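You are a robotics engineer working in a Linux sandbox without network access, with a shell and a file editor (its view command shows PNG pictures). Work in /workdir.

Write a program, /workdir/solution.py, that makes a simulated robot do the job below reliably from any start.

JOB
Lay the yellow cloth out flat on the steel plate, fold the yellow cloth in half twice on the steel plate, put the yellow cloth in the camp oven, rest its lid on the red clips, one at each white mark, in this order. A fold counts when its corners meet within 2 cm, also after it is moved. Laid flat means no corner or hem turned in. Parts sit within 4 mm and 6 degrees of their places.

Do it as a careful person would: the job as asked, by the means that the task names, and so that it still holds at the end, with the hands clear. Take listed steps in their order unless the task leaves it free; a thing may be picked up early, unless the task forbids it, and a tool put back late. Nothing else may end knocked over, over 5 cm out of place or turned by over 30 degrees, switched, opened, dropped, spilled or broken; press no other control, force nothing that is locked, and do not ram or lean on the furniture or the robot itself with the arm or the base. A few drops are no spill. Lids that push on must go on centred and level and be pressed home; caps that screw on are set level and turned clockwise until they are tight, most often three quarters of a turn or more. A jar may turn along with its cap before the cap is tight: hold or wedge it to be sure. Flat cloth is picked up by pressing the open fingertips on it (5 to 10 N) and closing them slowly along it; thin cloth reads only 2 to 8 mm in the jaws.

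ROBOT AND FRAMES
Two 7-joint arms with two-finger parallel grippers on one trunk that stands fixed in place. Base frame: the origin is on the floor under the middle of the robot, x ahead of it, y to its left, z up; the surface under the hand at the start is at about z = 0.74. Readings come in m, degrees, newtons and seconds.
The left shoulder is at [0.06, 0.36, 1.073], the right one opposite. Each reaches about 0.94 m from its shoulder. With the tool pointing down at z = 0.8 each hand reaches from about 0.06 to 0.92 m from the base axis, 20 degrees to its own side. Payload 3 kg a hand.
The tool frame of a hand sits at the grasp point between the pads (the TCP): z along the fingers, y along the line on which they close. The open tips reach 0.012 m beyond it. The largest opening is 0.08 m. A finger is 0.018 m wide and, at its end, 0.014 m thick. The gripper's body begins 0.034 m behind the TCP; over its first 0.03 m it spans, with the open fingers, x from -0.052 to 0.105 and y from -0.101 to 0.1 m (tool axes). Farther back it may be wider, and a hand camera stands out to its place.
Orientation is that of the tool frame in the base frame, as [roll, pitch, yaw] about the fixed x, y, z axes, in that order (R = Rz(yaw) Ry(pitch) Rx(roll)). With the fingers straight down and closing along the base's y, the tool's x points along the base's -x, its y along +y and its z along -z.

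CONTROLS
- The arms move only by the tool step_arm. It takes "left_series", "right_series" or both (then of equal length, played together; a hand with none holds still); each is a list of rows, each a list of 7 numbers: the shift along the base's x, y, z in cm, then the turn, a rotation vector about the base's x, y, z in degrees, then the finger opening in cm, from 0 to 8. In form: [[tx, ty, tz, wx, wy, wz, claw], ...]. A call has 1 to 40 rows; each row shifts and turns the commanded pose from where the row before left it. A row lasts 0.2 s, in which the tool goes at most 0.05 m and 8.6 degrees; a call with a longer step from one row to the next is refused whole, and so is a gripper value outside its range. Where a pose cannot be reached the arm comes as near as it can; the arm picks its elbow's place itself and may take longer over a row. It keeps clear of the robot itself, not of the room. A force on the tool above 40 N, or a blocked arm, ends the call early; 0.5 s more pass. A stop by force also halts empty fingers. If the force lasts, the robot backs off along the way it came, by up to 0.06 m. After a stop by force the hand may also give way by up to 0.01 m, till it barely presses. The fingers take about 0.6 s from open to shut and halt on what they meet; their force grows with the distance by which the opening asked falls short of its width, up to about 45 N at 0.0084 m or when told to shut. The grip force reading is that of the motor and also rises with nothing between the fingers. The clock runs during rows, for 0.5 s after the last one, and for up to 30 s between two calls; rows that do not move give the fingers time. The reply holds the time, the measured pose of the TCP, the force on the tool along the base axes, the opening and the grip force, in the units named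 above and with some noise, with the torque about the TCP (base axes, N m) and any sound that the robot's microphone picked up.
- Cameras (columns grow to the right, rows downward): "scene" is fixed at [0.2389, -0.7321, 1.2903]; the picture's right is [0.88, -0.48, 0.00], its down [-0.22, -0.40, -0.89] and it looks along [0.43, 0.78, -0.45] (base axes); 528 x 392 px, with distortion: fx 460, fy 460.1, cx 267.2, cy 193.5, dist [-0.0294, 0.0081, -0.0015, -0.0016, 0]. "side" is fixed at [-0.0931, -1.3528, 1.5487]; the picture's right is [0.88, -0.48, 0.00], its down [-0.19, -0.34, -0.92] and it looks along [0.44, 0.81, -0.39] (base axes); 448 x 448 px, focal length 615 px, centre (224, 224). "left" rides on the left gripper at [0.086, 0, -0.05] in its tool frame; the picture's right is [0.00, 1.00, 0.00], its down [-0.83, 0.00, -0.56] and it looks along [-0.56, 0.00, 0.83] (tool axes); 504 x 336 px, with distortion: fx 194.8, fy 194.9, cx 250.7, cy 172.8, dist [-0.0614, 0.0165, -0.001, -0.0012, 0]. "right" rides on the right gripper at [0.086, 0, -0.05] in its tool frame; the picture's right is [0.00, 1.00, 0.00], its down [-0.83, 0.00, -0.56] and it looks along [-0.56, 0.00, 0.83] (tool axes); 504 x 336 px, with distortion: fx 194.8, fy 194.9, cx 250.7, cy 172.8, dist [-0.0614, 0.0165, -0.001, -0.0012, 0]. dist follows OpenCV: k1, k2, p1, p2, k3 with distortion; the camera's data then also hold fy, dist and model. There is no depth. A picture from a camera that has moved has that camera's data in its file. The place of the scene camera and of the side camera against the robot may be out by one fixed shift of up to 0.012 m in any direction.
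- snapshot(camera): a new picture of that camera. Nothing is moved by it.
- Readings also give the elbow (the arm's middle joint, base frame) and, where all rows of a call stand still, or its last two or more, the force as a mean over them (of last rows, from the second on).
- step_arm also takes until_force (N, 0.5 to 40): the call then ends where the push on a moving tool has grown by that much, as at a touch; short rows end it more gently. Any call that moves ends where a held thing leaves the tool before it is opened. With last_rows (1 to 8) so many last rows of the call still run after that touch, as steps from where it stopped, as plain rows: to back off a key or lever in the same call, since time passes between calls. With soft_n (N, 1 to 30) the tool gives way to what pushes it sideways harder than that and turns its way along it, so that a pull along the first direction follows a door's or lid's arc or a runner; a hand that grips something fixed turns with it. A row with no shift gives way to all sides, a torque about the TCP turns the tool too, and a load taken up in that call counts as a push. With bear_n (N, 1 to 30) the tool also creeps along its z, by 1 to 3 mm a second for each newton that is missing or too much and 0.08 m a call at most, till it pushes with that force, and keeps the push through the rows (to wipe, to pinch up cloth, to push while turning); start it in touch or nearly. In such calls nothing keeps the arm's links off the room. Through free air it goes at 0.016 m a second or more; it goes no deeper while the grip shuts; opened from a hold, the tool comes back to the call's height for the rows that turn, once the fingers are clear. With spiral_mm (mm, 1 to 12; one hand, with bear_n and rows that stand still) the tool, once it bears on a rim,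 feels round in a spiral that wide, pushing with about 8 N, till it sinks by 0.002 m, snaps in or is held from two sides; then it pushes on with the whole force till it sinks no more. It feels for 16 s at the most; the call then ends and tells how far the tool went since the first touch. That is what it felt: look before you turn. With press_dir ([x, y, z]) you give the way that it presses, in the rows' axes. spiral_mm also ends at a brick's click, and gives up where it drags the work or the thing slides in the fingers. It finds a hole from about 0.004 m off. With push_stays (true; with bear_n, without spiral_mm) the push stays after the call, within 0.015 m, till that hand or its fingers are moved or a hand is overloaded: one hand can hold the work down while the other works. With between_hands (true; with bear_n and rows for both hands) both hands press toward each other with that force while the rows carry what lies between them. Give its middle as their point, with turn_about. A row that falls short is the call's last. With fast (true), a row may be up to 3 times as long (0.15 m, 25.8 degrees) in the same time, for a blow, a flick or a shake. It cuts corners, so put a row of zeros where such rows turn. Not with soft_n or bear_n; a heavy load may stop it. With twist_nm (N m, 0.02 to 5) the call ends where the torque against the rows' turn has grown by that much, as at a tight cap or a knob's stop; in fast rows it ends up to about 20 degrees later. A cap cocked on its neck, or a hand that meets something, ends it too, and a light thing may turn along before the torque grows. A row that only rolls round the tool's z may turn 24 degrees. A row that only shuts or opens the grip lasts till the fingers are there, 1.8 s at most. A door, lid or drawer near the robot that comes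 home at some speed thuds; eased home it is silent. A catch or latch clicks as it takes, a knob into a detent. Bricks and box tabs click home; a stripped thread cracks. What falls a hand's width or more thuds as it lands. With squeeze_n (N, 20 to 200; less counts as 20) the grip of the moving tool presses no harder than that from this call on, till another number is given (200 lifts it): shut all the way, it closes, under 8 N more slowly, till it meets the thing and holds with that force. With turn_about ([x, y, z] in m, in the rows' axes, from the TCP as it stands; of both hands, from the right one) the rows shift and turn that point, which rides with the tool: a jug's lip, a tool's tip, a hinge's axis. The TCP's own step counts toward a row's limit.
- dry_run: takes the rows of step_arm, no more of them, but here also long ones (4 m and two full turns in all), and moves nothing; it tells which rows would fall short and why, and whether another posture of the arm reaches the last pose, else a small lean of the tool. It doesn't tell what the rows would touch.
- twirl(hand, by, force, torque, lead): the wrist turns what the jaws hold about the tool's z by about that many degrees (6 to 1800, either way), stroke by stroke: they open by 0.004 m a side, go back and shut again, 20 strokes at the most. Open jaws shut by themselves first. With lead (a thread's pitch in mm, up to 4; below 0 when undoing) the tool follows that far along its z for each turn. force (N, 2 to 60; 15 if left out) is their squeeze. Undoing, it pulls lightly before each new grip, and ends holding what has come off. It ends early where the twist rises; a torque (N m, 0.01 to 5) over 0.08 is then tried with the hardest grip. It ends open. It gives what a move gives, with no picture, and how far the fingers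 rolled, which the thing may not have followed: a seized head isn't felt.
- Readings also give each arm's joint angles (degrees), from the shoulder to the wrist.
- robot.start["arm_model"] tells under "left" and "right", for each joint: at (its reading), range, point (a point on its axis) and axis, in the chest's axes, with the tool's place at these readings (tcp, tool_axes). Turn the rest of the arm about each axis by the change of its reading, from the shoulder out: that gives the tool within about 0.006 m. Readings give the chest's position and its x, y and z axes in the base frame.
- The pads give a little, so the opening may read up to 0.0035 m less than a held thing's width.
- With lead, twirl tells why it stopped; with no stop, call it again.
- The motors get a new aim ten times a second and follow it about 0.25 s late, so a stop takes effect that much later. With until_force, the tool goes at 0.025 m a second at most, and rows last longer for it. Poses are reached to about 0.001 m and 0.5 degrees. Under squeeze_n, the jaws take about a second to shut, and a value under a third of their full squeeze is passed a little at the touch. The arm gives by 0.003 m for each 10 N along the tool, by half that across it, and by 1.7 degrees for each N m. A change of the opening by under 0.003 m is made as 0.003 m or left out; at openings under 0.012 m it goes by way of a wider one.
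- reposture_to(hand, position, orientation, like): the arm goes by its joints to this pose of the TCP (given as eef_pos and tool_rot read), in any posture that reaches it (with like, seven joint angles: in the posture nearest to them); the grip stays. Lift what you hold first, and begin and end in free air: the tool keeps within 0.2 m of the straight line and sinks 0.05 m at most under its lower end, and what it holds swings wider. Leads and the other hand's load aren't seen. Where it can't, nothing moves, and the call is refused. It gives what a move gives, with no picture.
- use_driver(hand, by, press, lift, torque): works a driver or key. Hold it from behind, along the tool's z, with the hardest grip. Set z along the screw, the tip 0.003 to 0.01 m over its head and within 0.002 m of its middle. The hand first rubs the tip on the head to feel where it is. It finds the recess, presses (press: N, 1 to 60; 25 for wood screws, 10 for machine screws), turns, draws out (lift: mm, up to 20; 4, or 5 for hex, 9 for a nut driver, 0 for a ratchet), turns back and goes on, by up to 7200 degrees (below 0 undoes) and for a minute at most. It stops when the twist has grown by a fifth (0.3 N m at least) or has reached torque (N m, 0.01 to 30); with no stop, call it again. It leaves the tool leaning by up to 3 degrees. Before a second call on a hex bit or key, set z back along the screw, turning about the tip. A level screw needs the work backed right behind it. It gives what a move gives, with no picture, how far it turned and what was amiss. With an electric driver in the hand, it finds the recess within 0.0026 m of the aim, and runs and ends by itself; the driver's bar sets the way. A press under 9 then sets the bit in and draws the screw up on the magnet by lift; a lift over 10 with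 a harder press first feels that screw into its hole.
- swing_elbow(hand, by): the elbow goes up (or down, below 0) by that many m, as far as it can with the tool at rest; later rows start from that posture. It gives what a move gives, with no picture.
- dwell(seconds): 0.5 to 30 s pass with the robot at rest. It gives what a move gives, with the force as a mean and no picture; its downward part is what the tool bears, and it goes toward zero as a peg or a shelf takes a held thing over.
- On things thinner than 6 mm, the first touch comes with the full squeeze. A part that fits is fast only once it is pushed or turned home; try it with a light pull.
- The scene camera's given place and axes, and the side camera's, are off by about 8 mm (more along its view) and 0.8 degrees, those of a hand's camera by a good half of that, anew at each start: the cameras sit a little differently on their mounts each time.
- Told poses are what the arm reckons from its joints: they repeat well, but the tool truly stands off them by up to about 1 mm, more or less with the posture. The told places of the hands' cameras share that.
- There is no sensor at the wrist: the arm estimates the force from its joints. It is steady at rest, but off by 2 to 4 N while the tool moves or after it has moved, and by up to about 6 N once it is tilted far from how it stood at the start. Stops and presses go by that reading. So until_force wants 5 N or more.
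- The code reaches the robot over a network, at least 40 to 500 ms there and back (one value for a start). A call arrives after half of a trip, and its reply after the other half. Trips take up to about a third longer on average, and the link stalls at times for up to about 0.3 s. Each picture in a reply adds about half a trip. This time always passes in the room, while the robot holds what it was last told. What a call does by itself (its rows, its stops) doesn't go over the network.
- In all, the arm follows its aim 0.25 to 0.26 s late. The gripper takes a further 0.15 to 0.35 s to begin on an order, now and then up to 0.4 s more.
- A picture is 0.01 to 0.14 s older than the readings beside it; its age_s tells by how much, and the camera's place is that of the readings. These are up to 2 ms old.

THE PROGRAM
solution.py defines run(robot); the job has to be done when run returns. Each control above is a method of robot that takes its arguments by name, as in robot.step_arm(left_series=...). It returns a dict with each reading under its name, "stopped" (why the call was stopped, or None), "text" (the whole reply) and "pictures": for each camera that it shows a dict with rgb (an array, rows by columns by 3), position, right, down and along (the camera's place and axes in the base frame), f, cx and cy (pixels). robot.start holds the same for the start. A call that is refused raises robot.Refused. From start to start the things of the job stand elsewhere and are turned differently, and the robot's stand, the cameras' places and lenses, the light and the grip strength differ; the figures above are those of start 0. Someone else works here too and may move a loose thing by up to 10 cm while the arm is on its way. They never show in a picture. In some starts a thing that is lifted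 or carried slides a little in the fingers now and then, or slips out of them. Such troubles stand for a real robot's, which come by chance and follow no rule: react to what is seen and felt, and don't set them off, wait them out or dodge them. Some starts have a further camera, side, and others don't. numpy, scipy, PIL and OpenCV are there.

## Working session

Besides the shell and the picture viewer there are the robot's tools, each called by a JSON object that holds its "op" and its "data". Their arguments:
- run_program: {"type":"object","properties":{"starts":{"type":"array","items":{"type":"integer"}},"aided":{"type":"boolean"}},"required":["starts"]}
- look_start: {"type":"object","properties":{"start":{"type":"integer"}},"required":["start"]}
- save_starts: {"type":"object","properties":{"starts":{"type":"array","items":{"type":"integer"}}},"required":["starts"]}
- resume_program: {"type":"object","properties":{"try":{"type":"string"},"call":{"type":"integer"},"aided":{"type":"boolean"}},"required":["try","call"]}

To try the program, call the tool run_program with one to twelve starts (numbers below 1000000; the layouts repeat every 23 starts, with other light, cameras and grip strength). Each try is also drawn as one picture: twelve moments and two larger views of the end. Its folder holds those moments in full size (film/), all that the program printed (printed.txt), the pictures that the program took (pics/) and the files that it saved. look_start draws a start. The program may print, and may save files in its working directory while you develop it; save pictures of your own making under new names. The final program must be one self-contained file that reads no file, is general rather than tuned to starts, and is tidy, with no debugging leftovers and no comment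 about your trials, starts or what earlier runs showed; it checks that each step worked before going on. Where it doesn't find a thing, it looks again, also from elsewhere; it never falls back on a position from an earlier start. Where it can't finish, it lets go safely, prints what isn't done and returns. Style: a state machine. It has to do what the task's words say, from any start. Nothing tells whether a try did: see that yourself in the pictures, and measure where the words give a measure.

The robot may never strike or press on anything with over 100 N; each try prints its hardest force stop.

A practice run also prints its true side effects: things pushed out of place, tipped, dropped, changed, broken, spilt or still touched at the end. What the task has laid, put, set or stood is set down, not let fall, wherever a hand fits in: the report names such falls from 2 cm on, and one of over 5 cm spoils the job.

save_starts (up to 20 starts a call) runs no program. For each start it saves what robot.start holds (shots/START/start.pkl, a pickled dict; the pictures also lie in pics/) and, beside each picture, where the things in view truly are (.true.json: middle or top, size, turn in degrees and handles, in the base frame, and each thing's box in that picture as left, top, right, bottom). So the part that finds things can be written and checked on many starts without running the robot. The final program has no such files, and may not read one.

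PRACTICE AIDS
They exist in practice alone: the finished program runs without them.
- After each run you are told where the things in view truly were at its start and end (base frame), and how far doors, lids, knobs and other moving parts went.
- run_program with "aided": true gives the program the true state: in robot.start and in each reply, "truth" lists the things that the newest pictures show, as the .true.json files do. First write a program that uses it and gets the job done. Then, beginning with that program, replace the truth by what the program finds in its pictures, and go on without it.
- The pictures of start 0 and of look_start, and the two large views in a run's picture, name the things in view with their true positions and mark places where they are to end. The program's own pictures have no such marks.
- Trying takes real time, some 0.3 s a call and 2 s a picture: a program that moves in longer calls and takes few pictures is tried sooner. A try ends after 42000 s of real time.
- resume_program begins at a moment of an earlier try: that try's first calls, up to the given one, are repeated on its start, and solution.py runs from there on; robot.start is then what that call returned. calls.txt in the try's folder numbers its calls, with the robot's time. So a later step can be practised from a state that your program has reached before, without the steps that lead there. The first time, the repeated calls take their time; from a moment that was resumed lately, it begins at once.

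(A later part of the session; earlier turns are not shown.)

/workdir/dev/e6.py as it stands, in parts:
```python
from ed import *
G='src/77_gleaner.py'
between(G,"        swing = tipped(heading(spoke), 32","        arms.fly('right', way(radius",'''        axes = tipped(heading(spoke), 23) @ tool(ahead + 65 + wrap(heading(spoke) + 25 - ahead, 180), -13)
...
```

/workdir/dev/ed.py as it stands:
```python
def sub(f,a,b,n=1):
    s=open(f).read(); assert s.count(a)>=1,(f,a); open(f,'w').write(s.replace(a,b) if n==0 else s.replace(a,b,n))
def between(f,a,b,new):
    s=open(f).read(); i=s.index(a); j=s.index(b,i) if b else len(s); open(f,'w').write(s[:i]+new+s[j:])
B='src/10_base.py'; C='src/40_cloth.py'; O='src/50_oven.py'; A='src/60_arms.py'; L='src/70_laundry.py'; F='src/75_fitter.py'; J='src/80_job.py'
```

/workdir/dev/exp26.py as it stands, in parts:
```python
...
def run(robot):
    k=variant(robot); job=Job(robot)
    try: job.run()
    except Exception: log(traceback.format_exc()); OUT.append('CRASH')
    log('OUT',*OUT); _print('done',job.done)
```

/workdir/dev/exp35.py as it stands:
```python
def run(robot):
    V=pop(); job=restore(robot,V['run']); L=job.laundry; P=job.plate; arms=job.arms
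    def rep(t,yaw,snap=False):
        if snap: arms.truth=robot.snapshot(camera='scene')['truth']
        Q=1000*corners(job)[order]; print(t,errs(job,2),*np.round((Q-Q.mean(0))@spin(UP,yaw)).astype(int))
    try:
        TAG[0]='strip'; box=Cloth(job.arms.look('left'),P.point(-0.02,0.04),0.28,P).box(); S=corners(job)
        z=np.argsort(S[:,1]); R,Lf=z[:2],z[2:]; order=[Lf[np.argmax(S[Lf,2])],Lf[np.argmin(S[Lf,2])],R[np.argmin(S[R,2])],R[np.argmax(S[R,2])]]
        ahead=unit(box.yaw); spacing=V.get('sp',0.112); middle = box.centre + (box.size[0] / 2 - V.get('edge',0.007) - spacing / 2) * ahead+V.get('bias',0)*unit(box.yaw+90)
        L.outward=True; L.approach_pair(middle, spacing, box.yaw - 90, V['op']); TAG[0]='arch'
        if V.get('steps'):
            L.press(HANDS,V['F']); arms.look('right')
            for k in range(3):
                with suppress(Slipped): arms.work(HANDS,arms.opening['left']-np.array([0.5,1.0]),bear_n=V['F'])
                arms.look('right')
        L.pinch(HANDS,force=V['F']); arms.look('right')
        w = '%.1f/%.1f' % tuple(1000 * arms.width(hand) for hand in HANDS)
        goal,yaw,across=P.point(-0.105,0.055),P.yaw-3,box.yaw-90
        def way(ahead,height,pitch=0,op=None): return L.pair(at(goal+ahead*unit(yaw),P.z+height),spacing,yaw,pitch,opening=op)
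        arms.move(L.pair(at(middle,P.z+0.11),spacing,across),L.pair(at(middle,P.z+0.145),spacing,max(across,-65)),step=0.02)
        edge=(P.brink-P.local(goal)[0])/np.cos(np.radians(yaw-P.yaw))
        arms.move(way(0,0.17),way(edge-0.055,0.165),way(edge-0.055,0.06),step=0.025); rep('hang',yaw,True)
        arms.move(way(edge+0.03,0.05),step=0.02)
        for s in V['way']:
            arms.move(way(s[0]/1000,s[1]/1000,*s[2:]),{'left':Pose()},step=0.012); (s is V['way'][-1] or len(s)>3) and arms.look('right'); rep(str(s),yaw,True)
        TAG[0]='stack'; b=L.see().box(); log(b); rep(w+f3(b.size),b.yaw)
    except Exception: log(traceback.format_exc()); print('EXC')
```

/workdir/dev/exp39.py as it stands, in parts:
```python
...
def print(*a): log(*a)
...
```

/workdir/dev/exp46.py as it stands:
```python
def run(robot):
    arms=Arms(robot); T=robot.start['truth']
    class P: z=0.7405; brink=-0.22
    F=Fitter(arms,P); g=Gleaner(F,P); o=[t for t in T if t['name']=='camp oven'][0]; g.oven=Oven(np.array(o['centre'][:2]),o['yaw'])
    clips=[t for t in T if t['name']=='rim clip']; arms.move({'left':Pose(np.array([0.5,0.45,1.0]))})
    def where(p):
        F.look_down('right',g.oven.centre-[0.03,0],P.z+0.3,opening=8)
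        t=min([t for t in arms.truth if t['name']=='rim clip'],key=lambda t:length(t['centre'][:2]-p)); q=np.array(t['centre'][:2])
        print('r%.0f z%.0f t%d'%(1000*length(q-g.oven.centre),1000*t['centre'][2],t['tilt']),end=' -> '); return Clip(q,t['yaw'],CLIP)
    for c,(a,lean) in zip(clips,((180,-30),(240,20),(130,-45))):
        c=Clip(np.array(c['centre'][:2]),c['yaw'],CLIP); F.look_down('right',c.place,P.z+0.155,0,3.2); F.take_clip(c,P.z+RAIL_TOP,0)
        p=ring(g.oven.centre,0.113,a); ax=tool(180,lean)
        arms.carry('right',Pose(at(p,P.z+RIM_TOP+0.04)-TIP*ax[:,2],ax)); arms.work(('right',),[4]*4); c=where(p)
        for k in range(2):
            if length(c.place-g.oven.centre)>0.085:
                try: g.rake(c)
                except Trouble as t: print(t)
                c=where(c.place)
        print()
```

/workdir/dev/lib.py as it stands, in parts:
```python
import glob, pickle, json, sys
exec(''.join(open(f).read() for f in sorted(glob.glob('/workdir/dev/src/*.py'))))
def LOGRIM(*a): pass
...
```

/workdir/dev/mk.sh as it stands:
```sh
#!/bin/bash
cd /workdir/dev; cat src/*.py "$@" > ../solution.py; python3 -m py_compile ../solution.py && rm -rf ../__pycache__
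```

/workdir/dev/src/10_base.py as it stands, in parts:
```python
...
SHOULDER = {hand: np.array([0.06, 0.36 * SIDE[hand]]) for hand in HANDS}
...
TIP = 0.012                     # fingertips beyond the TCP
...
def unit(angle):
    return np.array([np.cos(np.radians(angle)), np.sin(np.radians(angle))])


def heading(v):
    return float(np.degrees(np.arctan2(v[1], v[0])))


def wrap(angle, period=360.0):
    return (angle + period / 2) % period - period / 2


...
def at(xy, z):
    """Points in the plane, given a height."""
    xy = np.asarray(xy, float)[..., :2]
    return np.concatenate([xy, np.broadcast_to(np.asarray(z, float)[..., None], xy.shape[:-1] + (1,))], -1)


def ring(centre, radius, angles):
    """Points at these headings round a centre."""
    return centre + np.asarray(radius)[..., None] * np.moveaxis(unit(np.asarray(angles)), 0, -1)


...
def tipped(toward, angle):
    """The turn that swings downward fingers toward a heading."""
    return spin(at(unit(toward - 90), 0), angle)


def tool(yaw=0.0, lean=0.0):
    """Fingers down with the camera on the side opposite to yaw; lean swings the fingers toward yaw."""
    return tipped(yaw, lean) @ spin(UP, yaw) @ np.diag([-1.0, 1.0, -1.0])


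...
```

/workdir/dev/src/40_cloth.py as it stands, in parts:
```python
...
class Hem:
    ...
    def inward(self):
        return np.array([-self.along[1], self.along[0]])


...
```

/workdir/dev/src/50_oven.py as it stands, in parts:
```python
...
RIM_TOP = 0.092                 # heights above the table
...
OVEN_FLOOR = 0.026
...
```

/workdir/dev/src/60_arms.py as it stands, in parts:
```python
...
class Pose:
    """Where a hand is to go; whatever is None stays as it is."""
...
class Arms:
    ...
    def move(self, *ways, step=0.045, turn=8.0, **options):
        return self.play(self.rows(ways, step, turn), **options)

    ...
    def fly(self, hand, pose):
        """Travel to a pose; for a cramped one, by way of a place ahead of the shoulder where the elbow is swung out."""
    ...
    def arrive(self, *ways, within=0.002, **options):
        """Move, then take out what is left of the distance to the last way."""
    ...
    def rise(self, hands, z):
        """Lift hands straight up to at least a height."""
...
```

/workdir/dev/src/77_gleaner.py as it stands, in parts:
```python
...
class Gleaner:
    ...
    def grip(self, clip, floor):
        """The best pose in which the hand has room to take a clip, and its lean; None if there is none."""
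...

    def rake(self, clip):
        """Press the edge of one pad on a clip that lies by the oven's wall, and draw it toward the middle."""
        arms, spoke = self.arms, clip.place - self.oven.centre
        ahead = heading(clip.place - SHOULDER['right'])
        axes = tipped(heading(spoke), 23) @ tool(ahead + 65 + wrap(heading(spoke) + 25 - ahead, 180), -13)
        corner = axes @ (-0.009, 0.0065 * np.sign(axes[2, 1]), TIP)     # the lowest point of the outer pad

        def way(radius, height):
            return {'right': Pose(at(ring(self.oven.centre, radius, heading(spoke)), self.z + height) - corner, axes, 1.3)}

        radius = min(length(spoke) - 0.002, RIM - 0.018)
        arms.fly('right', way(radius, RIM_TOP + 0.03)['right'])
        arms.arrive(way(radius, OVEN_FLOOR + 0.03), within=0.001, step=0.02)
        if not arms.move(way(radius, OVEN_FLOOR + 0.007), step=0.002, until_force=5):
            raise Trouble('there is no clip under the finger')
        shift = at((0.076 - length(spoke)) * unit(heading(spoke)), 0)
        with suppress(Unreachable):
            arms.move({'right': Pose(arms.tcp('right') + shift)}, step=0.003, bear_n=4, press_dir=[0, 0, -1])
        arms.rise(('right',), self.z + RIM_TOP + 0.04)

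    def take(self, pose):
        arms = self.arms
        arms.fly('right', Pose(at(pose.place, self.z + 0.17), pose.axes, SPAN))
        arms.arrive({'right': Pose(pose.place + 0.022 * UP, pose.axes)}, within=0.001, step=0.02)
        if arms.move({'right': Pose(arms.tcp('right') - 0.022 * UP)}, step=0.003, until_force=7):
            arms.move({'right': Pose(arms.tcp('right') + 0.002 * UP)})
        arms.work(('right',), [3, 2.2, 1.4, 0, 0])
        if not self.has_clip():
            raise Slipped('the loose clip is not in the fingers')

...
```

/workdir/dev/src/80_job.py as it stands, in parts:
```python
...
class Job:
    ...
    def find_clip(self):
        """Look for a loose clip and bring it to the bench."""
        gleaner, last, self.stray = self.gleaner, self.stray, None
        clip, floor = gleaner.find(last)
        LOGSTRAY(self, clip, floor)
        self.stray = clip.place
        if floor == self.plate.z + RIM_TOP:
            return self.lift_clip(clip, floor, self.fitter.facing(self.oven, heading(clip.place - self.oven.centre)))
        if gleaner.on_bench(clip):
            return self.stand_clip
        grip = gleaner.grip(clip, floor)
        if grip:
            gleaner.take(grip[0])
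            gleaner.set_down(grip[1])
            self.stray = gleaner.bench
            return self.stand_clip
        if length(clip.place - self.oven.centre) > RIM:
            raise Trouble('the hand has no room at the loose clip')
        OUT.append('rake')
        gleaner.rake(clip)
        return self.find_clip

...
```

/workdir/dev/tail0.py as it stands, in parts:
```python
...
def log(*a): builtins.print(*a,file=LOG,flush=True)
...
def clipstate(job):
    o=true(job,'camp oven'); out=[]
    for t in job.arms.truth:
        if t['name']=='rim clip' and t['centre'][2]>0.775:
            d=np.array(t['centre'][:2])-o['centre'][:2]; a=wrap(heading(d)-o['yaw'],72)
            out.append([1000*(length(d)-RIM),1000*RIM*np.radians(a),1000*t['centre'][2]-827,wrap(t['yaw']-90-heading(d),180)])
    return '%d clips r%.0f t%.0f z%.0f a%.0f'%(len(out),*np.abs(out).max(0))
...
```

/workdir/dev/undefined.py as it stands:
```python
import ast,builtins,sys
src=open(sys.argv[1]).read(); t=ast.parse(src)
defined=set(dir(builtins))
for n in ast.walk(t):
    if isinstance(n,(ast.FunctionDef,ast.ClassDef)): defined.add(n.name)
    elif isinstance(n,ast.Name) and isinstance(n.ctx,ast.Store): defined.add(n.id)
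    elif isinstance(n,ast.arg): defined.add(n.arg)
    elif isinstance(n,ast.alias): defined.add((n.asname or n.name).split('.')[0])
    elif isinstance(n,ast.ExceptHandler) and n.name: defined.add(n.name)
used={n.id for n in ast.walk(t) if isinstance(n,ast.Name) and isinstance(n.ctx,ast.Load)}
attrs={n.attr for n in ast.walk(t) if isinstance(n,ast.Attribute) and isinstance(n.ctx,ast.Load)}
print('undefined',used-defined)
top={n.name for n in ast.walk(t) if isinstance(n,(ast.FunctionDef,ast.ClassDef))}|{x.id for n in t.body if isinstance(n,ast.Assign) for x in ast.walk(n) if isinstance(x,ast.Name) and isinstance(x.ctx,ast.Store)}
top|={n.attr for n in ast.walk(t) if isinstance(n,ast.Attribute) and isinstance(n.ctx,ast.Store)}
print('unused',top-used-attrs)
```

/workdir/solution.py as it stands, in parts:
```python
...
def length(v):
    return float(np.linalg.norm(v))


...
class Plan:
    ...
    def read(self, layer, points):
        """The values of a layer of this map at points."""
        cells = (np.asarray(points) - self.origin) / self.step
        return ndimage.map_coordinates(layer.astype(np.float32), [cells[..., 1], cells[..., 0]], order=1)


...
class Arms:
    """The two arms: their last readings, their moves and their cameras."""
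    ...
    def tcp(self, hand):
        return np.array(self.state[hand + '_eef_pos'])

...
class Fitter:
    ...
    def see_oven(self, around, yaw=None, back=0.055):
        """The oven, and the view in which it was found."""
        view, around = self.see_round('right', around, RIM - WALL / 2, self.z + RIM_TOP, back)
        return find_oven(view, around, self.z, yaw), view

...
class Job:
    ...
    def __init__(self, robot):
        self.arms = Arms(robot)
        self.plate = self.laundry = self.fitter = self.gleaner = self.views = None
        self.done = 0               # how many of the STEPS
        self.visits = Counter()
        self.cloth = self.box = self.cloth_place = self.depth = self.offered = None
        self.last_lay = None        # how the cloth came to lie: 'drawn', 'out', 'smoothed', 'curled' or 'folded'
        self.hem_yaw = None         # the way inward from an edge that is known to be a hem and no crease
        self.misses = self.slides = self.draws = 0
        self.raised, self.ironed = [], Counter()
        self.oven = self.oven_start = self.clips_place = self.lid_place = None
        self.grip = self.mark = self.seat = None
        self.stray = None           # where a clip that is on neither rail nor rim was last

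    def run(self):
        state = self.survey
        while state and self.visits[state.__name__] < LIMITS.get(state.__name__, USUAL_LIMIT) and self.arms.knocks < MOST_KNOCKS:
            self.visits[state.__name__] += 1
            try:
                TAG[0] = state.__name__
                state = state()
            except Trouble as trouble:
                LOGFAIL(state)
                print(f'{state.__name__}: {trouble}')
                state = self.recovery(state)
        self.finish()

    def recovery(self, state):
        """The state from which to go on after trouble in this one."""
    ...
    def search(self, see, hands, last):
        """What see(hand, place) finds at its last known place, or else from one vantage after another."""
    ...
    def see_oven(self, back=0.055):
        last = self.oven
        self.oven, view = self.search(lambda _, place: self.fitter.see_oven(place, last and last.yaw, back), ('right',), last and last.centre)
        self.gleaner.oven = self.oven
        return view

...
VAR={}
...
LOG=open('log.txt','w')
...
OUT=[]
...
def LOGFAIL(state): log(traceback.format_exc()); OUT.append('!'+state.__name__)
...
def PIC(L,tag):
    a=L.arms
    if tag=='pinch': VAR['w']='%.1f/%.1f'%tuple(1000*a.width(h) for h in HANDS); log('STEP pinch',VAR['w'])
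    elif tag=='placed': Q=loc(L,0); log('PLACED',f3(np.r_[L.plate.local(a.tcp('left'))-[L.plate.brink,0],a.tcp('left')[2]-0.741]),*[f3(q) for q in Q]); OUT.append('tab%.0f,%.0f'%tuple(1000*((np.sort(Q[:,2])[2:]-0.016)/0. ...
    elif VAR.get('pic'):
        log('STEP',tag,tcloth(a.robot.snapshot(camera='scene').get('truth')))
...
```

```bash
cd /workdir/dev; cat > e7.py <<'E'
from ed import *
G='src/77_gleaner.py'
between(G,"    def rake(","    def take(",'''    def rake(self, clip, side):
        """Sweep a clip away from the oven's wall with one finger, which comes down on this side of it and curls inward."""
        arms, spoke = self.arms, heading(clip.place - self.oven.centre)
        ahead = heading(clip.place - SHOULDER['right'])
        swing = tipped(spoke, 33 + 5 * unit(spoke - ahead)[0])
        axes = swing @ tool(ahead + 65 + wrap(spoke + 25 - ahead, 180))
        edge = swing @ at(-0.054 * unit(spoke), -TIP)       # the back edge of the lower fingertip

        def way(radius, aside, height=0.007):
            tip = at(ring(self.oven.centre, radius, spoke + side * np.degrees(aside / radius)), self.z + OVEN_FLOOR + height)
            return {'right': Pose(tip - edge, axes, 8)}

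        arms.fly('right', way(0.095, 0.025, 0.1)['right'])
        arms.arrive(way(0.109, 0.025, 0.03), within=0.001, step=0.02)
        with suppress(Unreachable):
            if not arms.move(way(0.109, 0.025), step=0.003, until_force=8):
                arms.move(way(0.112, 0.006), way(0.106, -0.006), way(0.086, -0.012), step=0.003, until_force=12)
        arms.rise(('right',), self.z + RIM_TOP + 0.05)

''')
sub(J,"gleaner.rake(clip)","gleaner.rake(clip, (-1) ** self.visits['find_clip'])")
E
python3 e7.py; python3 - <<'E'
from ed import *
f='exp46.py'
sub(f,"((180,-30),(240,20),(130,-45))","((190,-45),(250,-45),(130,-45),(320,-45))")
sub(f,"0.113,a","0.116,a")
between(f,"        for k in range(2):","        print()","""        for k in range(3):
            if g.grip(c,P.z+OVEN_FLOOR) is None:
                try: g.rake(c,(-1)**k)
                except Trouble as t: print(t)
                c=where(c.place)
""")
sub(f,"    clips=[t","    g.rail=(np.array([0.597,-0.22]),np.array([0,1.0]))\n    clips=[t")
E
./mk.sh tail0.py exp46.py
```

```text
(no output)
```

{"op": "run_program", "data": {"starts": [0], "aided": true}}

```text
start 0: the program ran to its end; ended at 211 s after 142 calls; force stops 0; side effects: none; picture: runs/143_start0/film.png
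truly, at the start (base frame, m): yellow cloth middle [0.676, 0.537, 0.759], its own corners [[0.672, 0.545, 0.741], [0.682, 0.451, 0.746], [0.697, 0.455, 0.763], [0.602, 0.611, 0.741]], 29% lying open; steel plate top [0.765, 0.085, 0.74], turned -90.0 degrees; oven top [0.825, -0.208, 0.766], turned -99.0 degrees; camp oven middle [0.825, -0.208, 0.786], turned -99.0 degrees; rim clip middle [0.591, -0.112, 0.76], turned -87.0 degrees; rim clip middle [0.594, -0.166, 0.76], turned -87.0 degrees; rim clip middle [0.597, -0.22, 0.76], turned -87.0 degrees; rim clip middle [0.6, -0.274, 0.76], turned -87.0 degrees; rim clip middle [0.603, -0.328, 0.76], turned -87.0 degrees; camp oven lid middle [0.945, 0.444, 0.766], turned -88.0 degrees; clip board middle [0.597, -0.22, 0.752], turned -87.0 degrees
truly, at the end (base frame, m): yellow cloth middle [0.676, 0.537, 0.759], its own corners [[0.672, 0.545, 0.741], [0.682, 0.451, 0.746], [0.697, 0.455, 0.763], [0.602, 0.611, 0.741]], 29% lying open; steel plate top [0.765, 0.085, 0.74], turned -90.0 degrees; oven top [0.824, -0.208, 0.766], turned -101.0 degrees; camp oven middle [0.824, -0.208, 0.786], turned -101.0 degrees; rim clip middle [0.754, -0.218, 0.772], turned -85.0 degrees; rim clip middle [0.771, -0.306, 0.776], turned 62.0 degrees; rim clip middle [0.78, -0.177, 0.772], turned -141.0 degrees; rim clip middle [0.879, -0.279, 0.772], turned -132.0 degrees; rim clip middle [0.603, -0.328, 0.76], turned -87.0 degrees; camp oven lid middle [0.945, 0.444, 0.766], turned -88.0 degrees; clip board middle [0.597, -0.22, 0.752], turned -87.0 degrees; care kit board middle [0.965, -0.355, 0.594], turned -90.0 degrees
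r92 z772 t90 -> r71 z772 t90 -> 
r110 z780 t52 -> r112 z776 t90 -> r111 z776 t90 -> r112 z776 t90 -> 
r55 z772 t90 -> 
r89 z772 t90 ->
```

```bash
cd /workdir/dev; cat > e8.py <<'E'
from ed import *
G='src/77_gleaner.py'
sub(G,'"""Sweep a clip away from the oven\'s wall with one finger, which comes down on this side of it and curls inward."""',
 '"""Get a clip away from the oven\'s wall with one finger: topple it if it stands high, else come down on this side of it and curl inward."""')
between(G,"        arms.fly('right', way(0.095","        arms.rise(('right',), self.z + RIM_TOP + 0.05)",'''        radius = min(length(clip.place - self.oven.centre), 0.11)
        arms.fly('right', way(0.095, 0, 0.1)['right'])
        arms.arrive(way(radius, 0, 0.03), within=0.001, step=0.02)
        with suppress(Unreachable):
            if arms.move(way(radius, 0, 0.016), step=0.002, until_force=5):
                arms.move({'right': Pose(arms.tcp('right') - at(0.02 * unit(spoke), 0))}, step=0.003, bear_n=4, press_dir=[0, 0, -1])
            elif not arms.move(way(0.109, 0.025, 0.018), way(0.109, 0.025), step=0.003, until_force=8):
                arms.move(way(0.112, 0.006), way(0.106, -0.006), way(0.086, -0.012), step=0.003, until_force=12)
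''')
# unexpected errors are trouble too
sub(J,'''            try:
                TAG[0] = state.__name__
                state = state()
            except Trouble as trouble:
                LOGFAIL(state)
                print(f'{state.__name__}: {trouble}')
                state = self.recovery(state)
''','''            try:
                TAG[0] = state.__name__
                state = state()
            except self.troubles as trouble:
                LOGFAIL(state)
                print(f'{state.__name__}: {trouble}')
                state = self.recovery(state)
''')
sub(J,"        self.arms = Arms(robot)\n","        self.arms = Arms(robot)\n        self.troubles = (Trouble, robot.Refused, ValueError, IndexError, cv2.error)    # the last three from unreadable pictures\n")
E
python3 e8.py; cat > final.py <<'E'
# builds the clean single file
import re,glob,sys
s=''.join(open(f).read() for f in sorted(glob.glob('/workdir/dev/src/*.py')))
out=[l for l in s.split('\n') if not re.match(r'\s*(LOG[A-Z]+\(|OUT[.\[]|TAG\[|PIC\(|log\()',l)]
s='\n'.join(out).rstrip('\n')+'\n'
s=re.sub(r'\n{4,}','\n\n\n',s)
open('/workdir/solution.py','w').write(s)
print(len(s.split('\n')),'lines; longest',max(map(len,out)), 'leftovers',re.findall(r'\b(?:LOG\w+|OUT|TAG|PIC|VAR|log)\b(?!\(picture)',s))
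E
python3 final.py; python3 undefined.py ../solution.py; grep -n "log" ../solution.py | head; awk 'length>140' ../solution.py
```

```text
2199 lines; longest 147 leftovers ['log']
undefined set()
unused {'__init__'}
112:    """A hand camera's picture, as log colours against those of the table top.
125:        r, g, b = np.moveaxis(np.log(picture['rgb'].astype(np.float32) + 4), 2, 0)
428:        yellow = cv2.morphologyEx(np.uint8((self.warm > 0.78) & not_red), cv2.MORPH_OPEN, disc(1))
431:        mask = cv2.morphologyEx(cv2.morphologyEx(mask, cv2.MORPH_OPEN, disc(2)), cv2.MORPH_CLOSE, disc(10))
        """Get a clip away from the oven's wall with one finger: topple it if it stands high, else come down on this side of it and curl inward."""
        self.oven, view = self.search(lambda _, place: self.fitter.see_oven(place, last and last.yaw, back), ('right',), last and last.centre)
        """Slide the folded cloth, of this depth, toward where it stands out so far over the table's edge; if it is there, tell how it lies."""
```

```bash
cd /workdir/dev; python3 - <<'E'
from ed import *
G='src/77_gleaner.py'
sub(G,'''"""Get a clip away from the oven's wall with one finger: topple it if it stands high, else come down on this side of it and curl inward."""''',
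'''"""Get a clip away from the oven's wall with one finger.

        A clip that stands high is toppled; else the finger comes down on this side of it and curls inward.
        """''')
sub(J,'''"""Slide the folded cloth, of this depth, toward where it stands out so far over the table's edge; if it is there, tell how it lies."""''',
'''"""If the folded cloth, of this depth, stands out so far over the table's edge: how it lies. Else it is slid there."""''')
sub(J,'''        last = self.oven
        self.oven, view = self.search(lambda _, place: self.fitter.see_oven(place, last and last.yaw, back), ('right',), last and last.centre)
''','''        centre, yaw = (self.oven.centre, self.oven.yaw) if self.oven else (None, None)
        self.oven, view = self.search(lambda _, place: self.fitter.see_oven(place, yaw, back), ('right',), centre)
''')
sub('exp26.py',"log('OUT',*OUT); _print","""
    with suppress(Exception): job.arms.truth=robot.snapshot(camera='scene')['truth']; OUT.append(clipstate(job))
    log('OUT',*OUT); _print""".strip('\n').lstrip())
E
./mk.sh tail0.py exp26.py; tail -8 ../solution.py
```

```text
_print=print
def print(*a): log(*a); OUT.append('') if 0 else None
def run(robot):
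    k=variant(robot); job=Job(robot)
    try: job.run()
    except Exception: log(traceback.format_exc()); OUT.append('CRASH')
    with suppress(Exception): job.arms.truth=robot.snapshot(camera='scene')['truth']; OUT.append(clipstate(job))
    log('OUT',*OUT); _print('done',job.done)
```

{"op": "run_program", "data": {"starts": [304,305,306,307,308,309,310,311,312,313,314,315], "aided": true}}

```text
start 304: the program ran to its end; ended at 839 s after 525 calls; force stops 0; side effects: none; picture: runs/144_start304/film.png
truly, at the start (base frame, m): yellow cloth middle [0.676, 0.537, 0.759], its own corners [[0.672, 0.545, 0.741], [0.682, 0.451, 0.746], [0.697, 0.455, 0.763], [0.602, 0.611, 0.741]], 29% lying open; steel plate top [0.765, 0.085, 0.74], turned -90.0 degrees; oven top [0.831, -0.255, 0.766], turned -93.0 degrees; camp oven middle [0.831, -0.255, 0.786], turned -93.0 degrees; rim clip middle [0.596, -0.112, 0.76], turned -91.0 degrees; rim clip middle [0.594, -0.166, 0.76], turned -91.0 degrees; rim clip middle [0.593, -0.22, 0.76], turned -91.0 degrees; rim clip middle [0.592, -0.274, 0.76], turned -91.0 degrees; rim clip middle [0.591, -0.328, 0.76], turned -91.0 degrees; camp oven lid middle [0.936, 0.443, 0.766], turned -82.0 degrees; clip board middle [0.593, -0.22, 0.752], turned -91.0 degrees
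truly, at the end (base frame, m): yellow cloth middle [0.805, -0.269, 0.77], its own corners [[0.763, -0.352, 0.77], [0.768, -0.352, 0.77], [0.767, -0.353, 0.768], [0.765, -0.352, 0.767]], 27% lying open; steel plate top [0.765, 0.085, 0.74], turned -90.0 degrees; camp oven middle [0.811, -0.265, 0.786], turned -105.0 degrees; rim clip middle [0.683, -0.273, 0.827], turned -87.0 degrees; rim clip middle [0.764, -0.146, 0.827], turned -158.0 degrees; rim clip middle [0.779, -0.389, 0.827], turned 165.0 degrees; rim clip middle [0.91, -0.186, 0.827], turned -51.0 degrees; rim clip middle [0.918, -0.335, 0.827], turned -123.0 degrees; camp oven lid middle [0.811, -0.266, 0.855], turned -105.0 degrees; clip board middle [0.593, -0.22, 0.752], turned -91.0 degrees
done 6

start 305: the program ran to its end; ended at 3249 s after 1934 calls; force stops 0; side effects: none; picture: runs/144_start305/film.png
truly, at the start (base frame, m): yellow cloth middle [0.676, 0.537, 0.759], its own corners [[0.672, 0.545, 0.741], [0.682, 0.451, 0.746], [0.697, 0.455, 0.763], [0.602, 0.611, 0.741]], 29% lying open; steel plate top [0.765, 0.085, 0.74], turned -90.0 degrees; oven top [0.829, -0.26, 0.766], turned -94.0 degrees; camp oven middle [0.829, -0.26, 0.786], turned -94.0 degrees; rim clip middle [0.601, -0.122, 0.76], turned -90.0 degrees; rim clip middle [0.601, -0.176, 0.76], turned -90.0 degrees; rim clip middle [0.602, -0.23, 0.76], turned -90.0 degrees; rim clip middle [0.602, -0.284, 0.76], turned -90.0 degrees; rim clip middle [0.602, -0.338, 0.76], turned -90.0 degrees; camp oven lid middle [0.935, 0.426, 0.766], turned -94.0 degrees; clip board middle [0.602, -0.23, 0.752], turned -90.0 degrees
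truly, at the end (base frame, m): yellow cloth middle [0.814, -0.271, 0.77], its own corners [[0.775, -0.355, 0.773], [0.772, -0.355, 0.767], [0.767, -0.349, 0.775], [0.775, -0.351, 0.777]], 27% lying open; steel plate top [0.765, 0.085, 0.74], turned -90.0 degrees; camp oven middle [0.809, -0.267, 0.786], turned -102.0 degrees; rim clip middle [0.681, -0.281, 0.827], turned -85.0 degrees; rim clip middle [0.758, -0.151, 0.827], turned -157.0 degrees; rim clip middle [0.781, -0.392, 0.827], turned -13.0 degrees; rim clip middle [0.905, -0.183, 0.827], turned -49.0 degrees; rim clip middle [0.918, -0.332, 0.827], turned -120.0 degrees; camp oven lid middle [0.808, -0.267, 0.855], turned -102.0 degrees; clip board middle [0.602, -0.23, 0.752], turned -90.0 degrees
done 6

start 306: the program ran to its end; ended at 1274 s after 761 calls; force stops 0; side effects: none; picture: runs/144_start306/film.png
truly, at the start (base frame, m): yellow cloth middle [0.676, 0.537, 0.759], its own corners [[0.672, 0.545, 0.741], [0.682, 0.451, 0.746], [0.697, 0.455, 0.763], [0.602, 0.611, 0.741]], 29% lying open; steel plate top [0.765, 0.085, 0.74], turned -90.0 degrees; oven top [0.83, -0.256, 0.766], turned -88.0 degrees; camp oven middle [0.83, -0.256, 0.786], turned -88.0 degrees; rim clip middle [0.595, -0.131, 0.76], turned -89.0 degrees; rim clip middle [0.596, -0.185, 0.76], turned -89.0 degrees; rim clip middle [0.597, -0.239, 0.76], turned -89.0 degrees; rim clip middle [0.598, -0.293, 0.76], turned -89.0 degrees; rim clip middle [0.6, -0.347, 0.76], turned -89.0 degrees; camp oven lid middle [0.923, 0.426, 0.766], turned -86.0 degrees; clip board middle [0.597, -0.239, 0.752], turned -89.0 degrees
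truly, at the end (base frame, m): yellow cloth middle [0.798, -0.263, 0.77], its own corners [[0.769, -0.35, 0.771], [0.771, -0.351, 0.769], [0.77, -0.351, 0.767], [0.767, -0.344, 0.783]], 26% lying open; steel plate top [0.765, 0.085, 0.74], turned -90.0 degrees; oven top [0.806, -0.26, 0.766], turned -102.0 degrees; camp oven middle [0.806, -0.26, 0.786], turned -102.0 degrees; rim clip middle [0.679, -0.275, 0.827], turned -83.0 degrees; rim clip middle [0.754, -0.143, 0.827], turned -155.0 degrees; rim clip middle [0.782, -0.385, 0.827], turned 170.0 degrees; rim clip middle [0.901, -0.175, 0.827], turned -48.0 degrees; rim clip middle [0.917, -0.324, 0.827], turned -120.0 degrees; camp oven lid middle [0.807, -0.259, 0.855], turned -102.0 degrees; clip board middle [0.597, -0.239, 0.752], turned -89.0 degrees
done 6

start 307: the program ran to its end; ended at 908 s after 520 calls; force stops 0; side effects: none; picture: runs/144_start307/film.png
truly, at the start (base frame, m): yellow cloth middle [0.676, 0.537, 0.759], its own corners [[0.672, 0.545, 0.741], [0.682, 0.451, 0.746], [0.697, 0.455, 0.763], [0.602, 0.611, 0.741]], 29% lying open; steel plate top [0.765, 0.085, 0.74], turned -90.0 degrees; oven top [0.834, -0.254, 0.766], turned -85.0 degrees; camp oven middle [0.834, -0.254, 0.786], turned -85.0 degrees; rim clip middle [0.625, -0.132, 0.76], turned -99.0 degrees; rim clip middle [0.617, -0.186, 0.76], turned -99.0 degrees; rim clip middle [0.608, -0.239, 0.76], turned -99.0 degrees; rim clip middle [0.6, -0.292, 0.76], turned -99.0 degrees; rim clip middle [0.591, -0.346, 0.76], turned -99.0 degrees; camp oven lid middle [0.902, 0.465, 0.766], turned -94.0 degrees; clip board middle [0.608, -0.239, 0.752], turned -99.0 degrees
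truly, at the end (base frame, m): yellow cloth middle [0.801, -0.265, 0.77], its own corners [[0.763, -0.345, 0.77], [0.78, -0.343, 0.77], [0.77, -0.358, 0.769], [0.766, -0.355, 0.767]], 27% lying open; steel plate top [0.765, 0.085, 0.74], turned -90.0 degrees; camp oven middle [0.805, -0.259, 0.786], turned -102.0 degrees; rim clip middle [0.678, -0.272, 0.827], turned -84.0 degrees; rim clip middle [0.753, -0.142, 0.827], turned -156.0 degrees; rim clip middle [0.779, -0.383, 0.827], turned 168.0 degrees; rim clip middle [0.901, -0.174, 0.827], turned -49.0 degrees; rim clip middle [0.916, -0.322, 0.827], turned -120.0 degrees; camp oven lid middle [0.805, -0.259, 0.855], turned -102.0 degrees; clip board middle [0.608, -0.239, 0.752], turned -99.0 degrees
done 6

start 308: the program ran to its end; ended at 1863 s after 1120 calls; force stops 0; side effects: none; picture: runs/144_start308/film.png
truly, at the start (base frame, m): yellow cloth middle [0.676, 0.537, 0.759], its own corners [[0.672, 0.545, 0.741], [0.682, 0.451, 0.746], [0.697, 0.455, 0.763], [0.602, 0.611, 0.741]], 29% lying open; steel plate top [0.765, 0.085, 0.74], turned -90.0 degrees; oven top [0.806, -0.208, 0.766], turned -90.0 degrees; camp oven middle [0.806, -0.208, 0.786], turned -90.0 degrees; rim clip middle [0.608, -0.117, 0.76], turned -93.0 degrees; rim clip middle [0.605, -0.171, 0.76], turned -93.0 degrees; rim clip middle [0.602, -0.225, 0.76], turned -93.0 degrees; rim clip middle [0.599, -0.279, 0.76], turned -93.0 degrees; rim clip middle [0.596, -0.333, 0.76], turned -93.0 degrees; camp oven lid middle [0.945, 0.444, 0.766], turned -86.0 degrees; clip board middle [0.602, -0.225, 0.752], turned -93.0 degrees
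truly, at the end (base frame, m): yellow cloth middle [0.786, -0.234, 0.77], its own corners [[0.77, -0.324, 0.78], [0.767, -0.323, 0.774], [0.768, -0.327, 0.767], [0.754, -0.317, 0.777]], 27% lying open; steel plate top [0.765, 0.085, 0.74], turned -90.0 degrees; oven top [0.79, -0.219, 0.766], turned -100.0 degrees; camp oven middle [0.79, -0.219, 0.786], turned -100.0 degrees; rim clip middle [0.663, -0.239, 0.827], turned -82.0 degrees; rim clip middle [0.733, -0.106, 0.827], turned -153.0 degrees; rim clip middle [0.768, -0.345, 0.827], turned -11.0 degrees; rim clip middle [0.881, -0.131, 0.827], turned -46.0 degrees; rim clip middle [0.902, -0.279, 0.827], turned -118.0 degrees; camp oven lid middle [0.945, 0.444, 0.766], turned -86.0 degrees; clip board middle [0.602, -0.225, 0.752], turned -93.0 degrees
done 5

start 309: the program ran to its end; ended at 888 s after 544 calls; force stops 0; side effects: none; picture: runs/144_start309/film.png
truly, at the start (base frame, m): yellow cloth middle [0.676, 0.537, 0.759], its own corners [[0.671, 0.546, 0.741], [0.682, 0.451, 0.746], [0.697, 0.456, 0.763], [0.602, 0.611, 0.741]], 29% lying open; steel plate top [0.765, 0.085, 0.74], turned -90.0 degrees; oven top [0.812, -0.21, 0.766], turned -86.0 degrees; camp oven middle [0.812, -0.21, 0.786], turned -86.0 degrees; rim clip middle [0.613, -0.129, 0.76], turned -90.0 degrees; rim clip middle [0.613, -0.183, 0.76], turned -90.0 degrees; rim clip middle [0.613, -0.237, 0.76], turned -90.0 degrees; rim clip middle [0.613, -0.291, 0.76], turned -90.0 degrees; rim clip middle [0.613, -0.345, 0.76], turned -90.0 degrees; camp oven lid middle [0.922, 0.451, 0.766], turned -77.0 degrees; clip board middle [0.613, -0.237, 0.752], turned -90.0 degrees
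truly, at the end (base frame, m): yellow cloth middle [0.783, -0.226, 0.77], its own corners [[0.752, -0.311, 0.772], [0.762, -0.316, 0.77], [0.764, -0.317, 0.769], [0.764, -0.317, 0.767]], 27% lying open; steel plate top [0.765, 0.085, 0.74], turned -90.0 degrees; camp oven middle [0.791, -0.218, 0.786], turned -99.0 degrees; rim clip middle [0.665, -0.239, 0.827], turned -81.0 degrees; rim clip middle [0.733, -0.105, 0.827], turned -153.0 degrees; rim clip middle [0.772, -0.344, 0.827], turned 171.0 degrees; rim clip middle [0.881, -0.128, 0.827], turned -45.0 degrees; rim clip middle [0.905, -0.276, 0.827], turned -117.0 degrees; camp oven lid middle [0.791, -0.218, 0.855], turned -99.0 degrees; clip board middle [0.613, -0.237, 0.752], turned -90.0 degrees
done 6

start 310: the program ran to its end; ended at 1101 s after 634 calls; force stops 0; side effects: none; picture: runs/144_start310/film.png
truly, at the start (base frame, m): yellow cloth middle [0.676, 0.537, 0.759], its own corners [[0.672, 0.545, 0.741], [0.682, 0.451, 0.746], [0.697, 0.455, 0.763], [0.602, 0.611, 0.741]], 29% lying open; steel plate top [0.765, 0.085, 0.74], turned -90.0 degrees; oven top [0.811, -0.261, 0.766], turned -90.0 degrees; camp oven middle [0.811, -0.261, 0.786], turned -90.0 degrees; rim clip middle [0.617, -0.127, 0.76], turned -97.0 degrees; rim clip middle [0.61, -0.181, 0.76], turned -97.0 degrees; rim clip middle [0.603, -0.234, 0.76], turned -97.0 degrees; rim clip middle [0.596, -0.288, 0.76], turned -97.0 degrees; rim clip middle [0.589, -0.342, 0.76], turned -97.0 degrees; camp oven lid middle [0.919, 0.459, 0.766], turned -94.0 degrees; clip board middle [0.603, -0.234, 0.752], turned -97.0 degrees
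truly, at the end (base frame, m): yellow cloth middle [0.784, -0.276, 0.77], its own corners [[0.749, -0.362, 0.769], [0.745, -0.359, 0.767], [0.74, -0.358, 0.772], [0.746, -0.361, 0.77]], 27% lying open; steel plate top [0.765, 0.085, 0.74], turned -90.0 degrees; camp oven middle [0.791, -0.269, 0.786], turned -104.0 degrees; rim clip middle [0.664, -0.28, 0.827], turned -85.0 degrees; rim clip middle [0.742, -0.151, 0.827], turned -157.0 degrees; rim clip middle [0.761, -0.393, 0.827], turned 168.0 degrees; rim clip middle [0.89, -0.188, 0.827], turned -50.0 degrees; camp oven lid middle [0.791, -0.268, 0.855], turned -104.0 degrees; clip board middle [0.603, -0.234, 0.752], turned -97.0 degrees
done 6

start 311: the program ran to its end; ended at 1127 s after 718 calls; force stops 0; side effects: none; picture: runs/144_start311/film.png
truly, at the start (base frame, m): yellow cloth middle [0.676, 0.537, 0.759], its own corners [[0.671, 0.546, 0.741], [0.682, 0.451, 0.746], [0.697, 0.456, 0.763], [0.602, 0.611, 0.741]], 29% lying open; steel plate top [0.765, 0.085, 0.74], turned -90.0 degrees; oven top [0.817, -0.254, 0.766], turned -98.0 degrees; camp oven middle [0.817, -0.254, 0.786], turned -98.0 degrees; rim clip middle [0.587, -0.128, 0.76], turned -86.0 degrees; rim clip middle [0.591, -0.181, 0.76], turned -86.0 degrees; rim clip middle [0.595, -0.235, 0.76], turned -86.0 degrees; rim clip middle [0.599, -0.289, 0.76], turned -86.0 degrees; rim clip middle [0.603, -0.343, 0.76], turned -86.0 degrees; camp oven lid middle [0.934, 0.463, 0.766], turned -73.0 degrees; clip board middle [0.595, -0.235, 0.752], turned -86.0 degrees
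truly, at the end (base frame, m): yellow cloth middle [0.807, -0.259, 0.77], its own corners [[0.767, -0.343, 0.77], [0.769, -0.341, 0.772], [0.764, -0.339, 0.773], [0.765, -0.342, 0.767]], 26% lying open; steel plate top [0.765, 0.085, 0.74], turned -90.0 degrees; oven top [0.809, -0.257, 0.766], turned -103.0 degrees; camp oven middle [0.809, -0.257, 0.786], turned -103.0 degrees; rim clip middle [0.681, -0.269, 0.827], turned -85.0 degrees; rim clip middle [0.759, -0.139, 0.827], turned -157.0 degrees; rim clip middle [0.781, -0.381, 0.827], turned 167.0 degrees; camp oven lid middle [0.81, -0.258, 0.855], turned -102.0 degrees; clip board middle [0.595, -0.235, 0.752], turned -86.0 degrees
done 6

start 312: the program ran to its end; ended at 1682 s after 1000 calls; force stops 0; side effects: none; picture: runs/144_start312/film.png
truly, at the start (base frame, m): yellow cloth middle [0.676, 0.537, 0.759], its own corners [[0.672, 0.545, 0.741], [0.682, 0.451, 0.746], [0.697, 0.455, 0.763], [0.602, 0.611, 0.741]], 29% lying open; steel plate top [0.765, 0.085, 0.74], turned -90.0 degrees; oven top [0.81, -0.257, 0.766], turned -94.0 degrees; camp oven middle [0.81, -0.257, 0.786], turned -94.0 degrees; rim clip middle [0.605, -0.111, 0.76], turned -90.0 degrees; rim clip middle [0.605, -0.165, 0.76], turned -90.0 degrees; rim clip middle [0.605, -0.219, 0.76], turned -90.0 degrees; rim clip middle [0.605, -0.273, 0.76], turned -90.0 degrees; rim clip middle [0.605, -0.327, 0.76], turned -90.0 degrees; camp oven lid middle [0.943, 0.469, 0.766], turned -90.0 degrees; clip board middle [0.605, -0.219, 0.752], turned -90.0 degrees
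truly, at the end (base frame, m): yellow cloth middle [0.665, 0.1, 0.743], its own corners [[0.566, 0.169, 0.741], [0.523, 0.159, 0.739], [0.797, 0.168, 0.745], [0.81, 0.152, 0.741]], 51% lying open; steel plate top [0.765, 0.085, 0.74], turned -90.0 degrees; oven top [0.81, -0.257, 0.766], turned -94.0 degrees; camp oven middle [0.81, -0.257, 0.786], turned -94.0 degrees; rim clip middle [0.605, -0.111, 0.76], turned -90.0 degrees; rim clip middle [0.605, -0.165, 0.76], turned -90.0 degrees; rim clip middle [0.605, -0.219, 0.76], turned -90.0 degrees; rim clip middle [0.605, -0.273, 0.76], turned -90.0 degrees; rim clip middle [0.605, -0.327, 0.76], turned -90.0 degrees; camp oven lid middle [0.943, 0.469, 0.766], turned -90.0 degrees; clip board middle [0.605, -0.219, 0.752], turned -90.0 degrees
done 2

start 313: the program ran to its end; ended at 830 s after 543 calls; force stops 0; side effects: none; picture: runs/144_start313/film.png
truly, at the start (base frame, m): yellow cloth middle [0.676, 0.537, 0.759], its own corners [[0.672, 0.545, 0.741], [0.682, 0.451, 0.746], [0.697, 0.455, 0.763], [0.602, 0.611, 0.741]], 29% lying open; steel plate top [0.765, 0.085, 0.74], turned -90.0 degrees; oven top [0.819, -0.235, 0.766], turned -89.0 degrees; camp oven middle [0.819, -0.235, 0.786], turned -89.0 degrees; rim clip middle [0.623, -0.123, 0.76], turned -93.0 degrees; rim clip middle [0.62, -0.176, 0.76], turned -93.0 degrees; rim clip middle [0.617, -0.23, 0.76], turned -93.0 degrees; rim clip middle [0.615, -0.284, 0.76], turned -93.0 degrees; rim clip middle [0.612, -0.338, 0.76], turned -93.0 degrees; camp oven lid middle [0.929, 0.455, 0.766], turned -92.0 degrees; clip board middle [0.617, -0.23, 0.752], turned -93.0 degrees
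truly, at the end (base frame, m): yellow cloth middle [0.79, -0.243, 0.77], its own corners [[0.755, -0.331, 0.771], [0.76, -0.33, 0.77], [0.765, -0.328, 0.768], [0.755, -0.327, 0.767]], 27% lying open; steel plate top [0.765, 0.085, 0.74], turned -90.0 degrees; oven top [0.797, -0.242, 0.766], turned -101.0 degrees; camp oven middle [0.797, -0.242, 0.786], turned -101.0 degrees; rim clip middle [0.67, -0.258, 0.827], turned -83.0 degrees; rim clip middle [0.742, -0.127, 0.827], turned -155.0 degrees; rim clip middle [0.771, -0.367, 0.827], turned 169.0 degrees; rim clip middle [0.891, -0.156, 0.827], turned -48.0 degrees; rim clip middle [0.908, -0.304, 0.827], turned -120.0 degrees; camp oven lid middle [0.796, -0.242, 0.855], turned -101.0 degrees; clip board middle [0.617, -0.23, 0.752], turned -93.0 degrees
done 6

start 314: the program ran to its end; ended at 877 s after 536 calls; force stops 0; side effects: none; picture: runs/144_start314/film.png
truly, at the start (base frame, m): yellow cloth middle [0.676, 0.537, 0.759], its own corners [[0.671, 0.546, 0.741], [0.682, 0.451, 0.746], [0.697, 0.456, 0.763], [0.602, 0.611, 0.741]], 29% lying open; steel plate top [0.765, 0.085, 0.74], turned -90.0 degrees; oven top [0.831, -0.201, 0.766], turned -82.0 degrees; camp oven middle [0.831, -0.201, 0.786], turned -82.0 degrees; rim clip middle [0.615, -0.11, 0.76], turned -86.0 degrees; rim clip middle [0.618, -0.164, 0.76], turned -86.0 degrees; rim clip middle [0.622, -0.218, 0.76], turned -86.0 degrees; rim clip middle [0.626, -0.272, 0.76], turned -86.0 degrees; rim clip middle [0.63, -0.326, 0.76], turned -86.0 degrees; camp oven lid middle [0.916, 0.451, 0.766], turned -80.0 degrees; clip board middle [0.622, -0.218, 0.752], turned -86.0 degrees
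truly, at the end (base frame, m): yellow cloth middle [0.798, -0.226, 0.77], its own corners [[0.761, -0.309, 0.77], [0.766, -0.309, 0.771], [0.77, -0.315, 0.769], [0.765, -0.314, 0.767]], 27% lying open; steel plate top [0.765, 0.085, 0.74], turned -90.0 degrees; camp oven middle [0.804, -0.217, 0.786], turned -101.0 degrees; rim clip middle [0.677, -0.232, 0.827], turned -83.0 degrees; rim clip middle [0.75, -0.102, 0.827], turned -156.0 degrees; rim clip middle [0.778, -0.342, 0.827], turned 168.0 degrees; rim clip middle [0.898, -0.131, 0.827], turned -48.0 degrees; rim clip middle [0.915, -0.281, 0.827], turned -120.0 degrees; camp oven lid middle [0.804, -0.217, 0.855], turned -102.0 degrees; clip board middle [0.622, -0.218, 0.752], turned -86.0 degrees
done 6

start 315: the program ran to its end; ended at 908 s after 533 calls; force stops 0; side effects: none; picture: runs/144_start315/film.png
truly, at the start (base frame, m): yellow cloth middle [0.676, 0.537, 0.759], its own corners [[0.672, 0.545, 0.741], [0.682, 0.451, 0.746], [0.697, 0.455, 0.763], [0.602, 0.611, 0.741]], 29% lying open; steel plate top [0.765, 0.085, 0.74], turned -90.0 degrees; oven top [0.821, -0.274, 0.766], turned -89.0 degrees; camp oven middle [0.821, -0.274, 0.786], turned -89.0 degrees; rim clip middle [0.62, -0.116, 0.76], turned -88.0 degrees; rim clip middle [0.622, -0.17, 0.76], turned -88.0 degrees; rim clip middle [0.624, -0.224, 0.76], turned -88.0 degrees; rim clip middle [0.626, -0.278, 0.76], turned -88.0 degrees; rim clip middle [0.628, -0.332, 0.76], turned -88.0 degrees; camp oven lid middle [0.933, 0.465, 0.766], turned -87.0 degrees; clip board middle [0.624, -0.224, 0.752], turned -88.0 degrees
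truly, at the end (base frame, m): yellow cloth middle [0.786, -0.278, 0.771], its own corners [[0.75, -0.363, 0.774], [0.754, -0.361, 0.771], [0.747, -0.361, 0.767], [0.75, -0.359, 0.785]], 26% lying open; steel plate top [0.765, 0.085, 0.74], turned -90.0 degrees; camp oven middle [0.794, -0.278, 0.786], turned -101.0 degrees; rim clip middle [0.666, -0.292, 0.827], turned -84.0 degrees; rim clip middle [0.77, -0.402, 0.827], turned 169.0 degrees; rim clip middle [0.887, -0.19, 0.827], turned -47.0 degrees; rim clip middle [0.905, -0.339, 0.827], turned -120.0 degrees; camp oven lid middle [0.793, -0.278, 0.855], turned -101.0 degrees; clip board middle [0.624, -0.224, 0.752], turned -88.0 degrees
done 6
```

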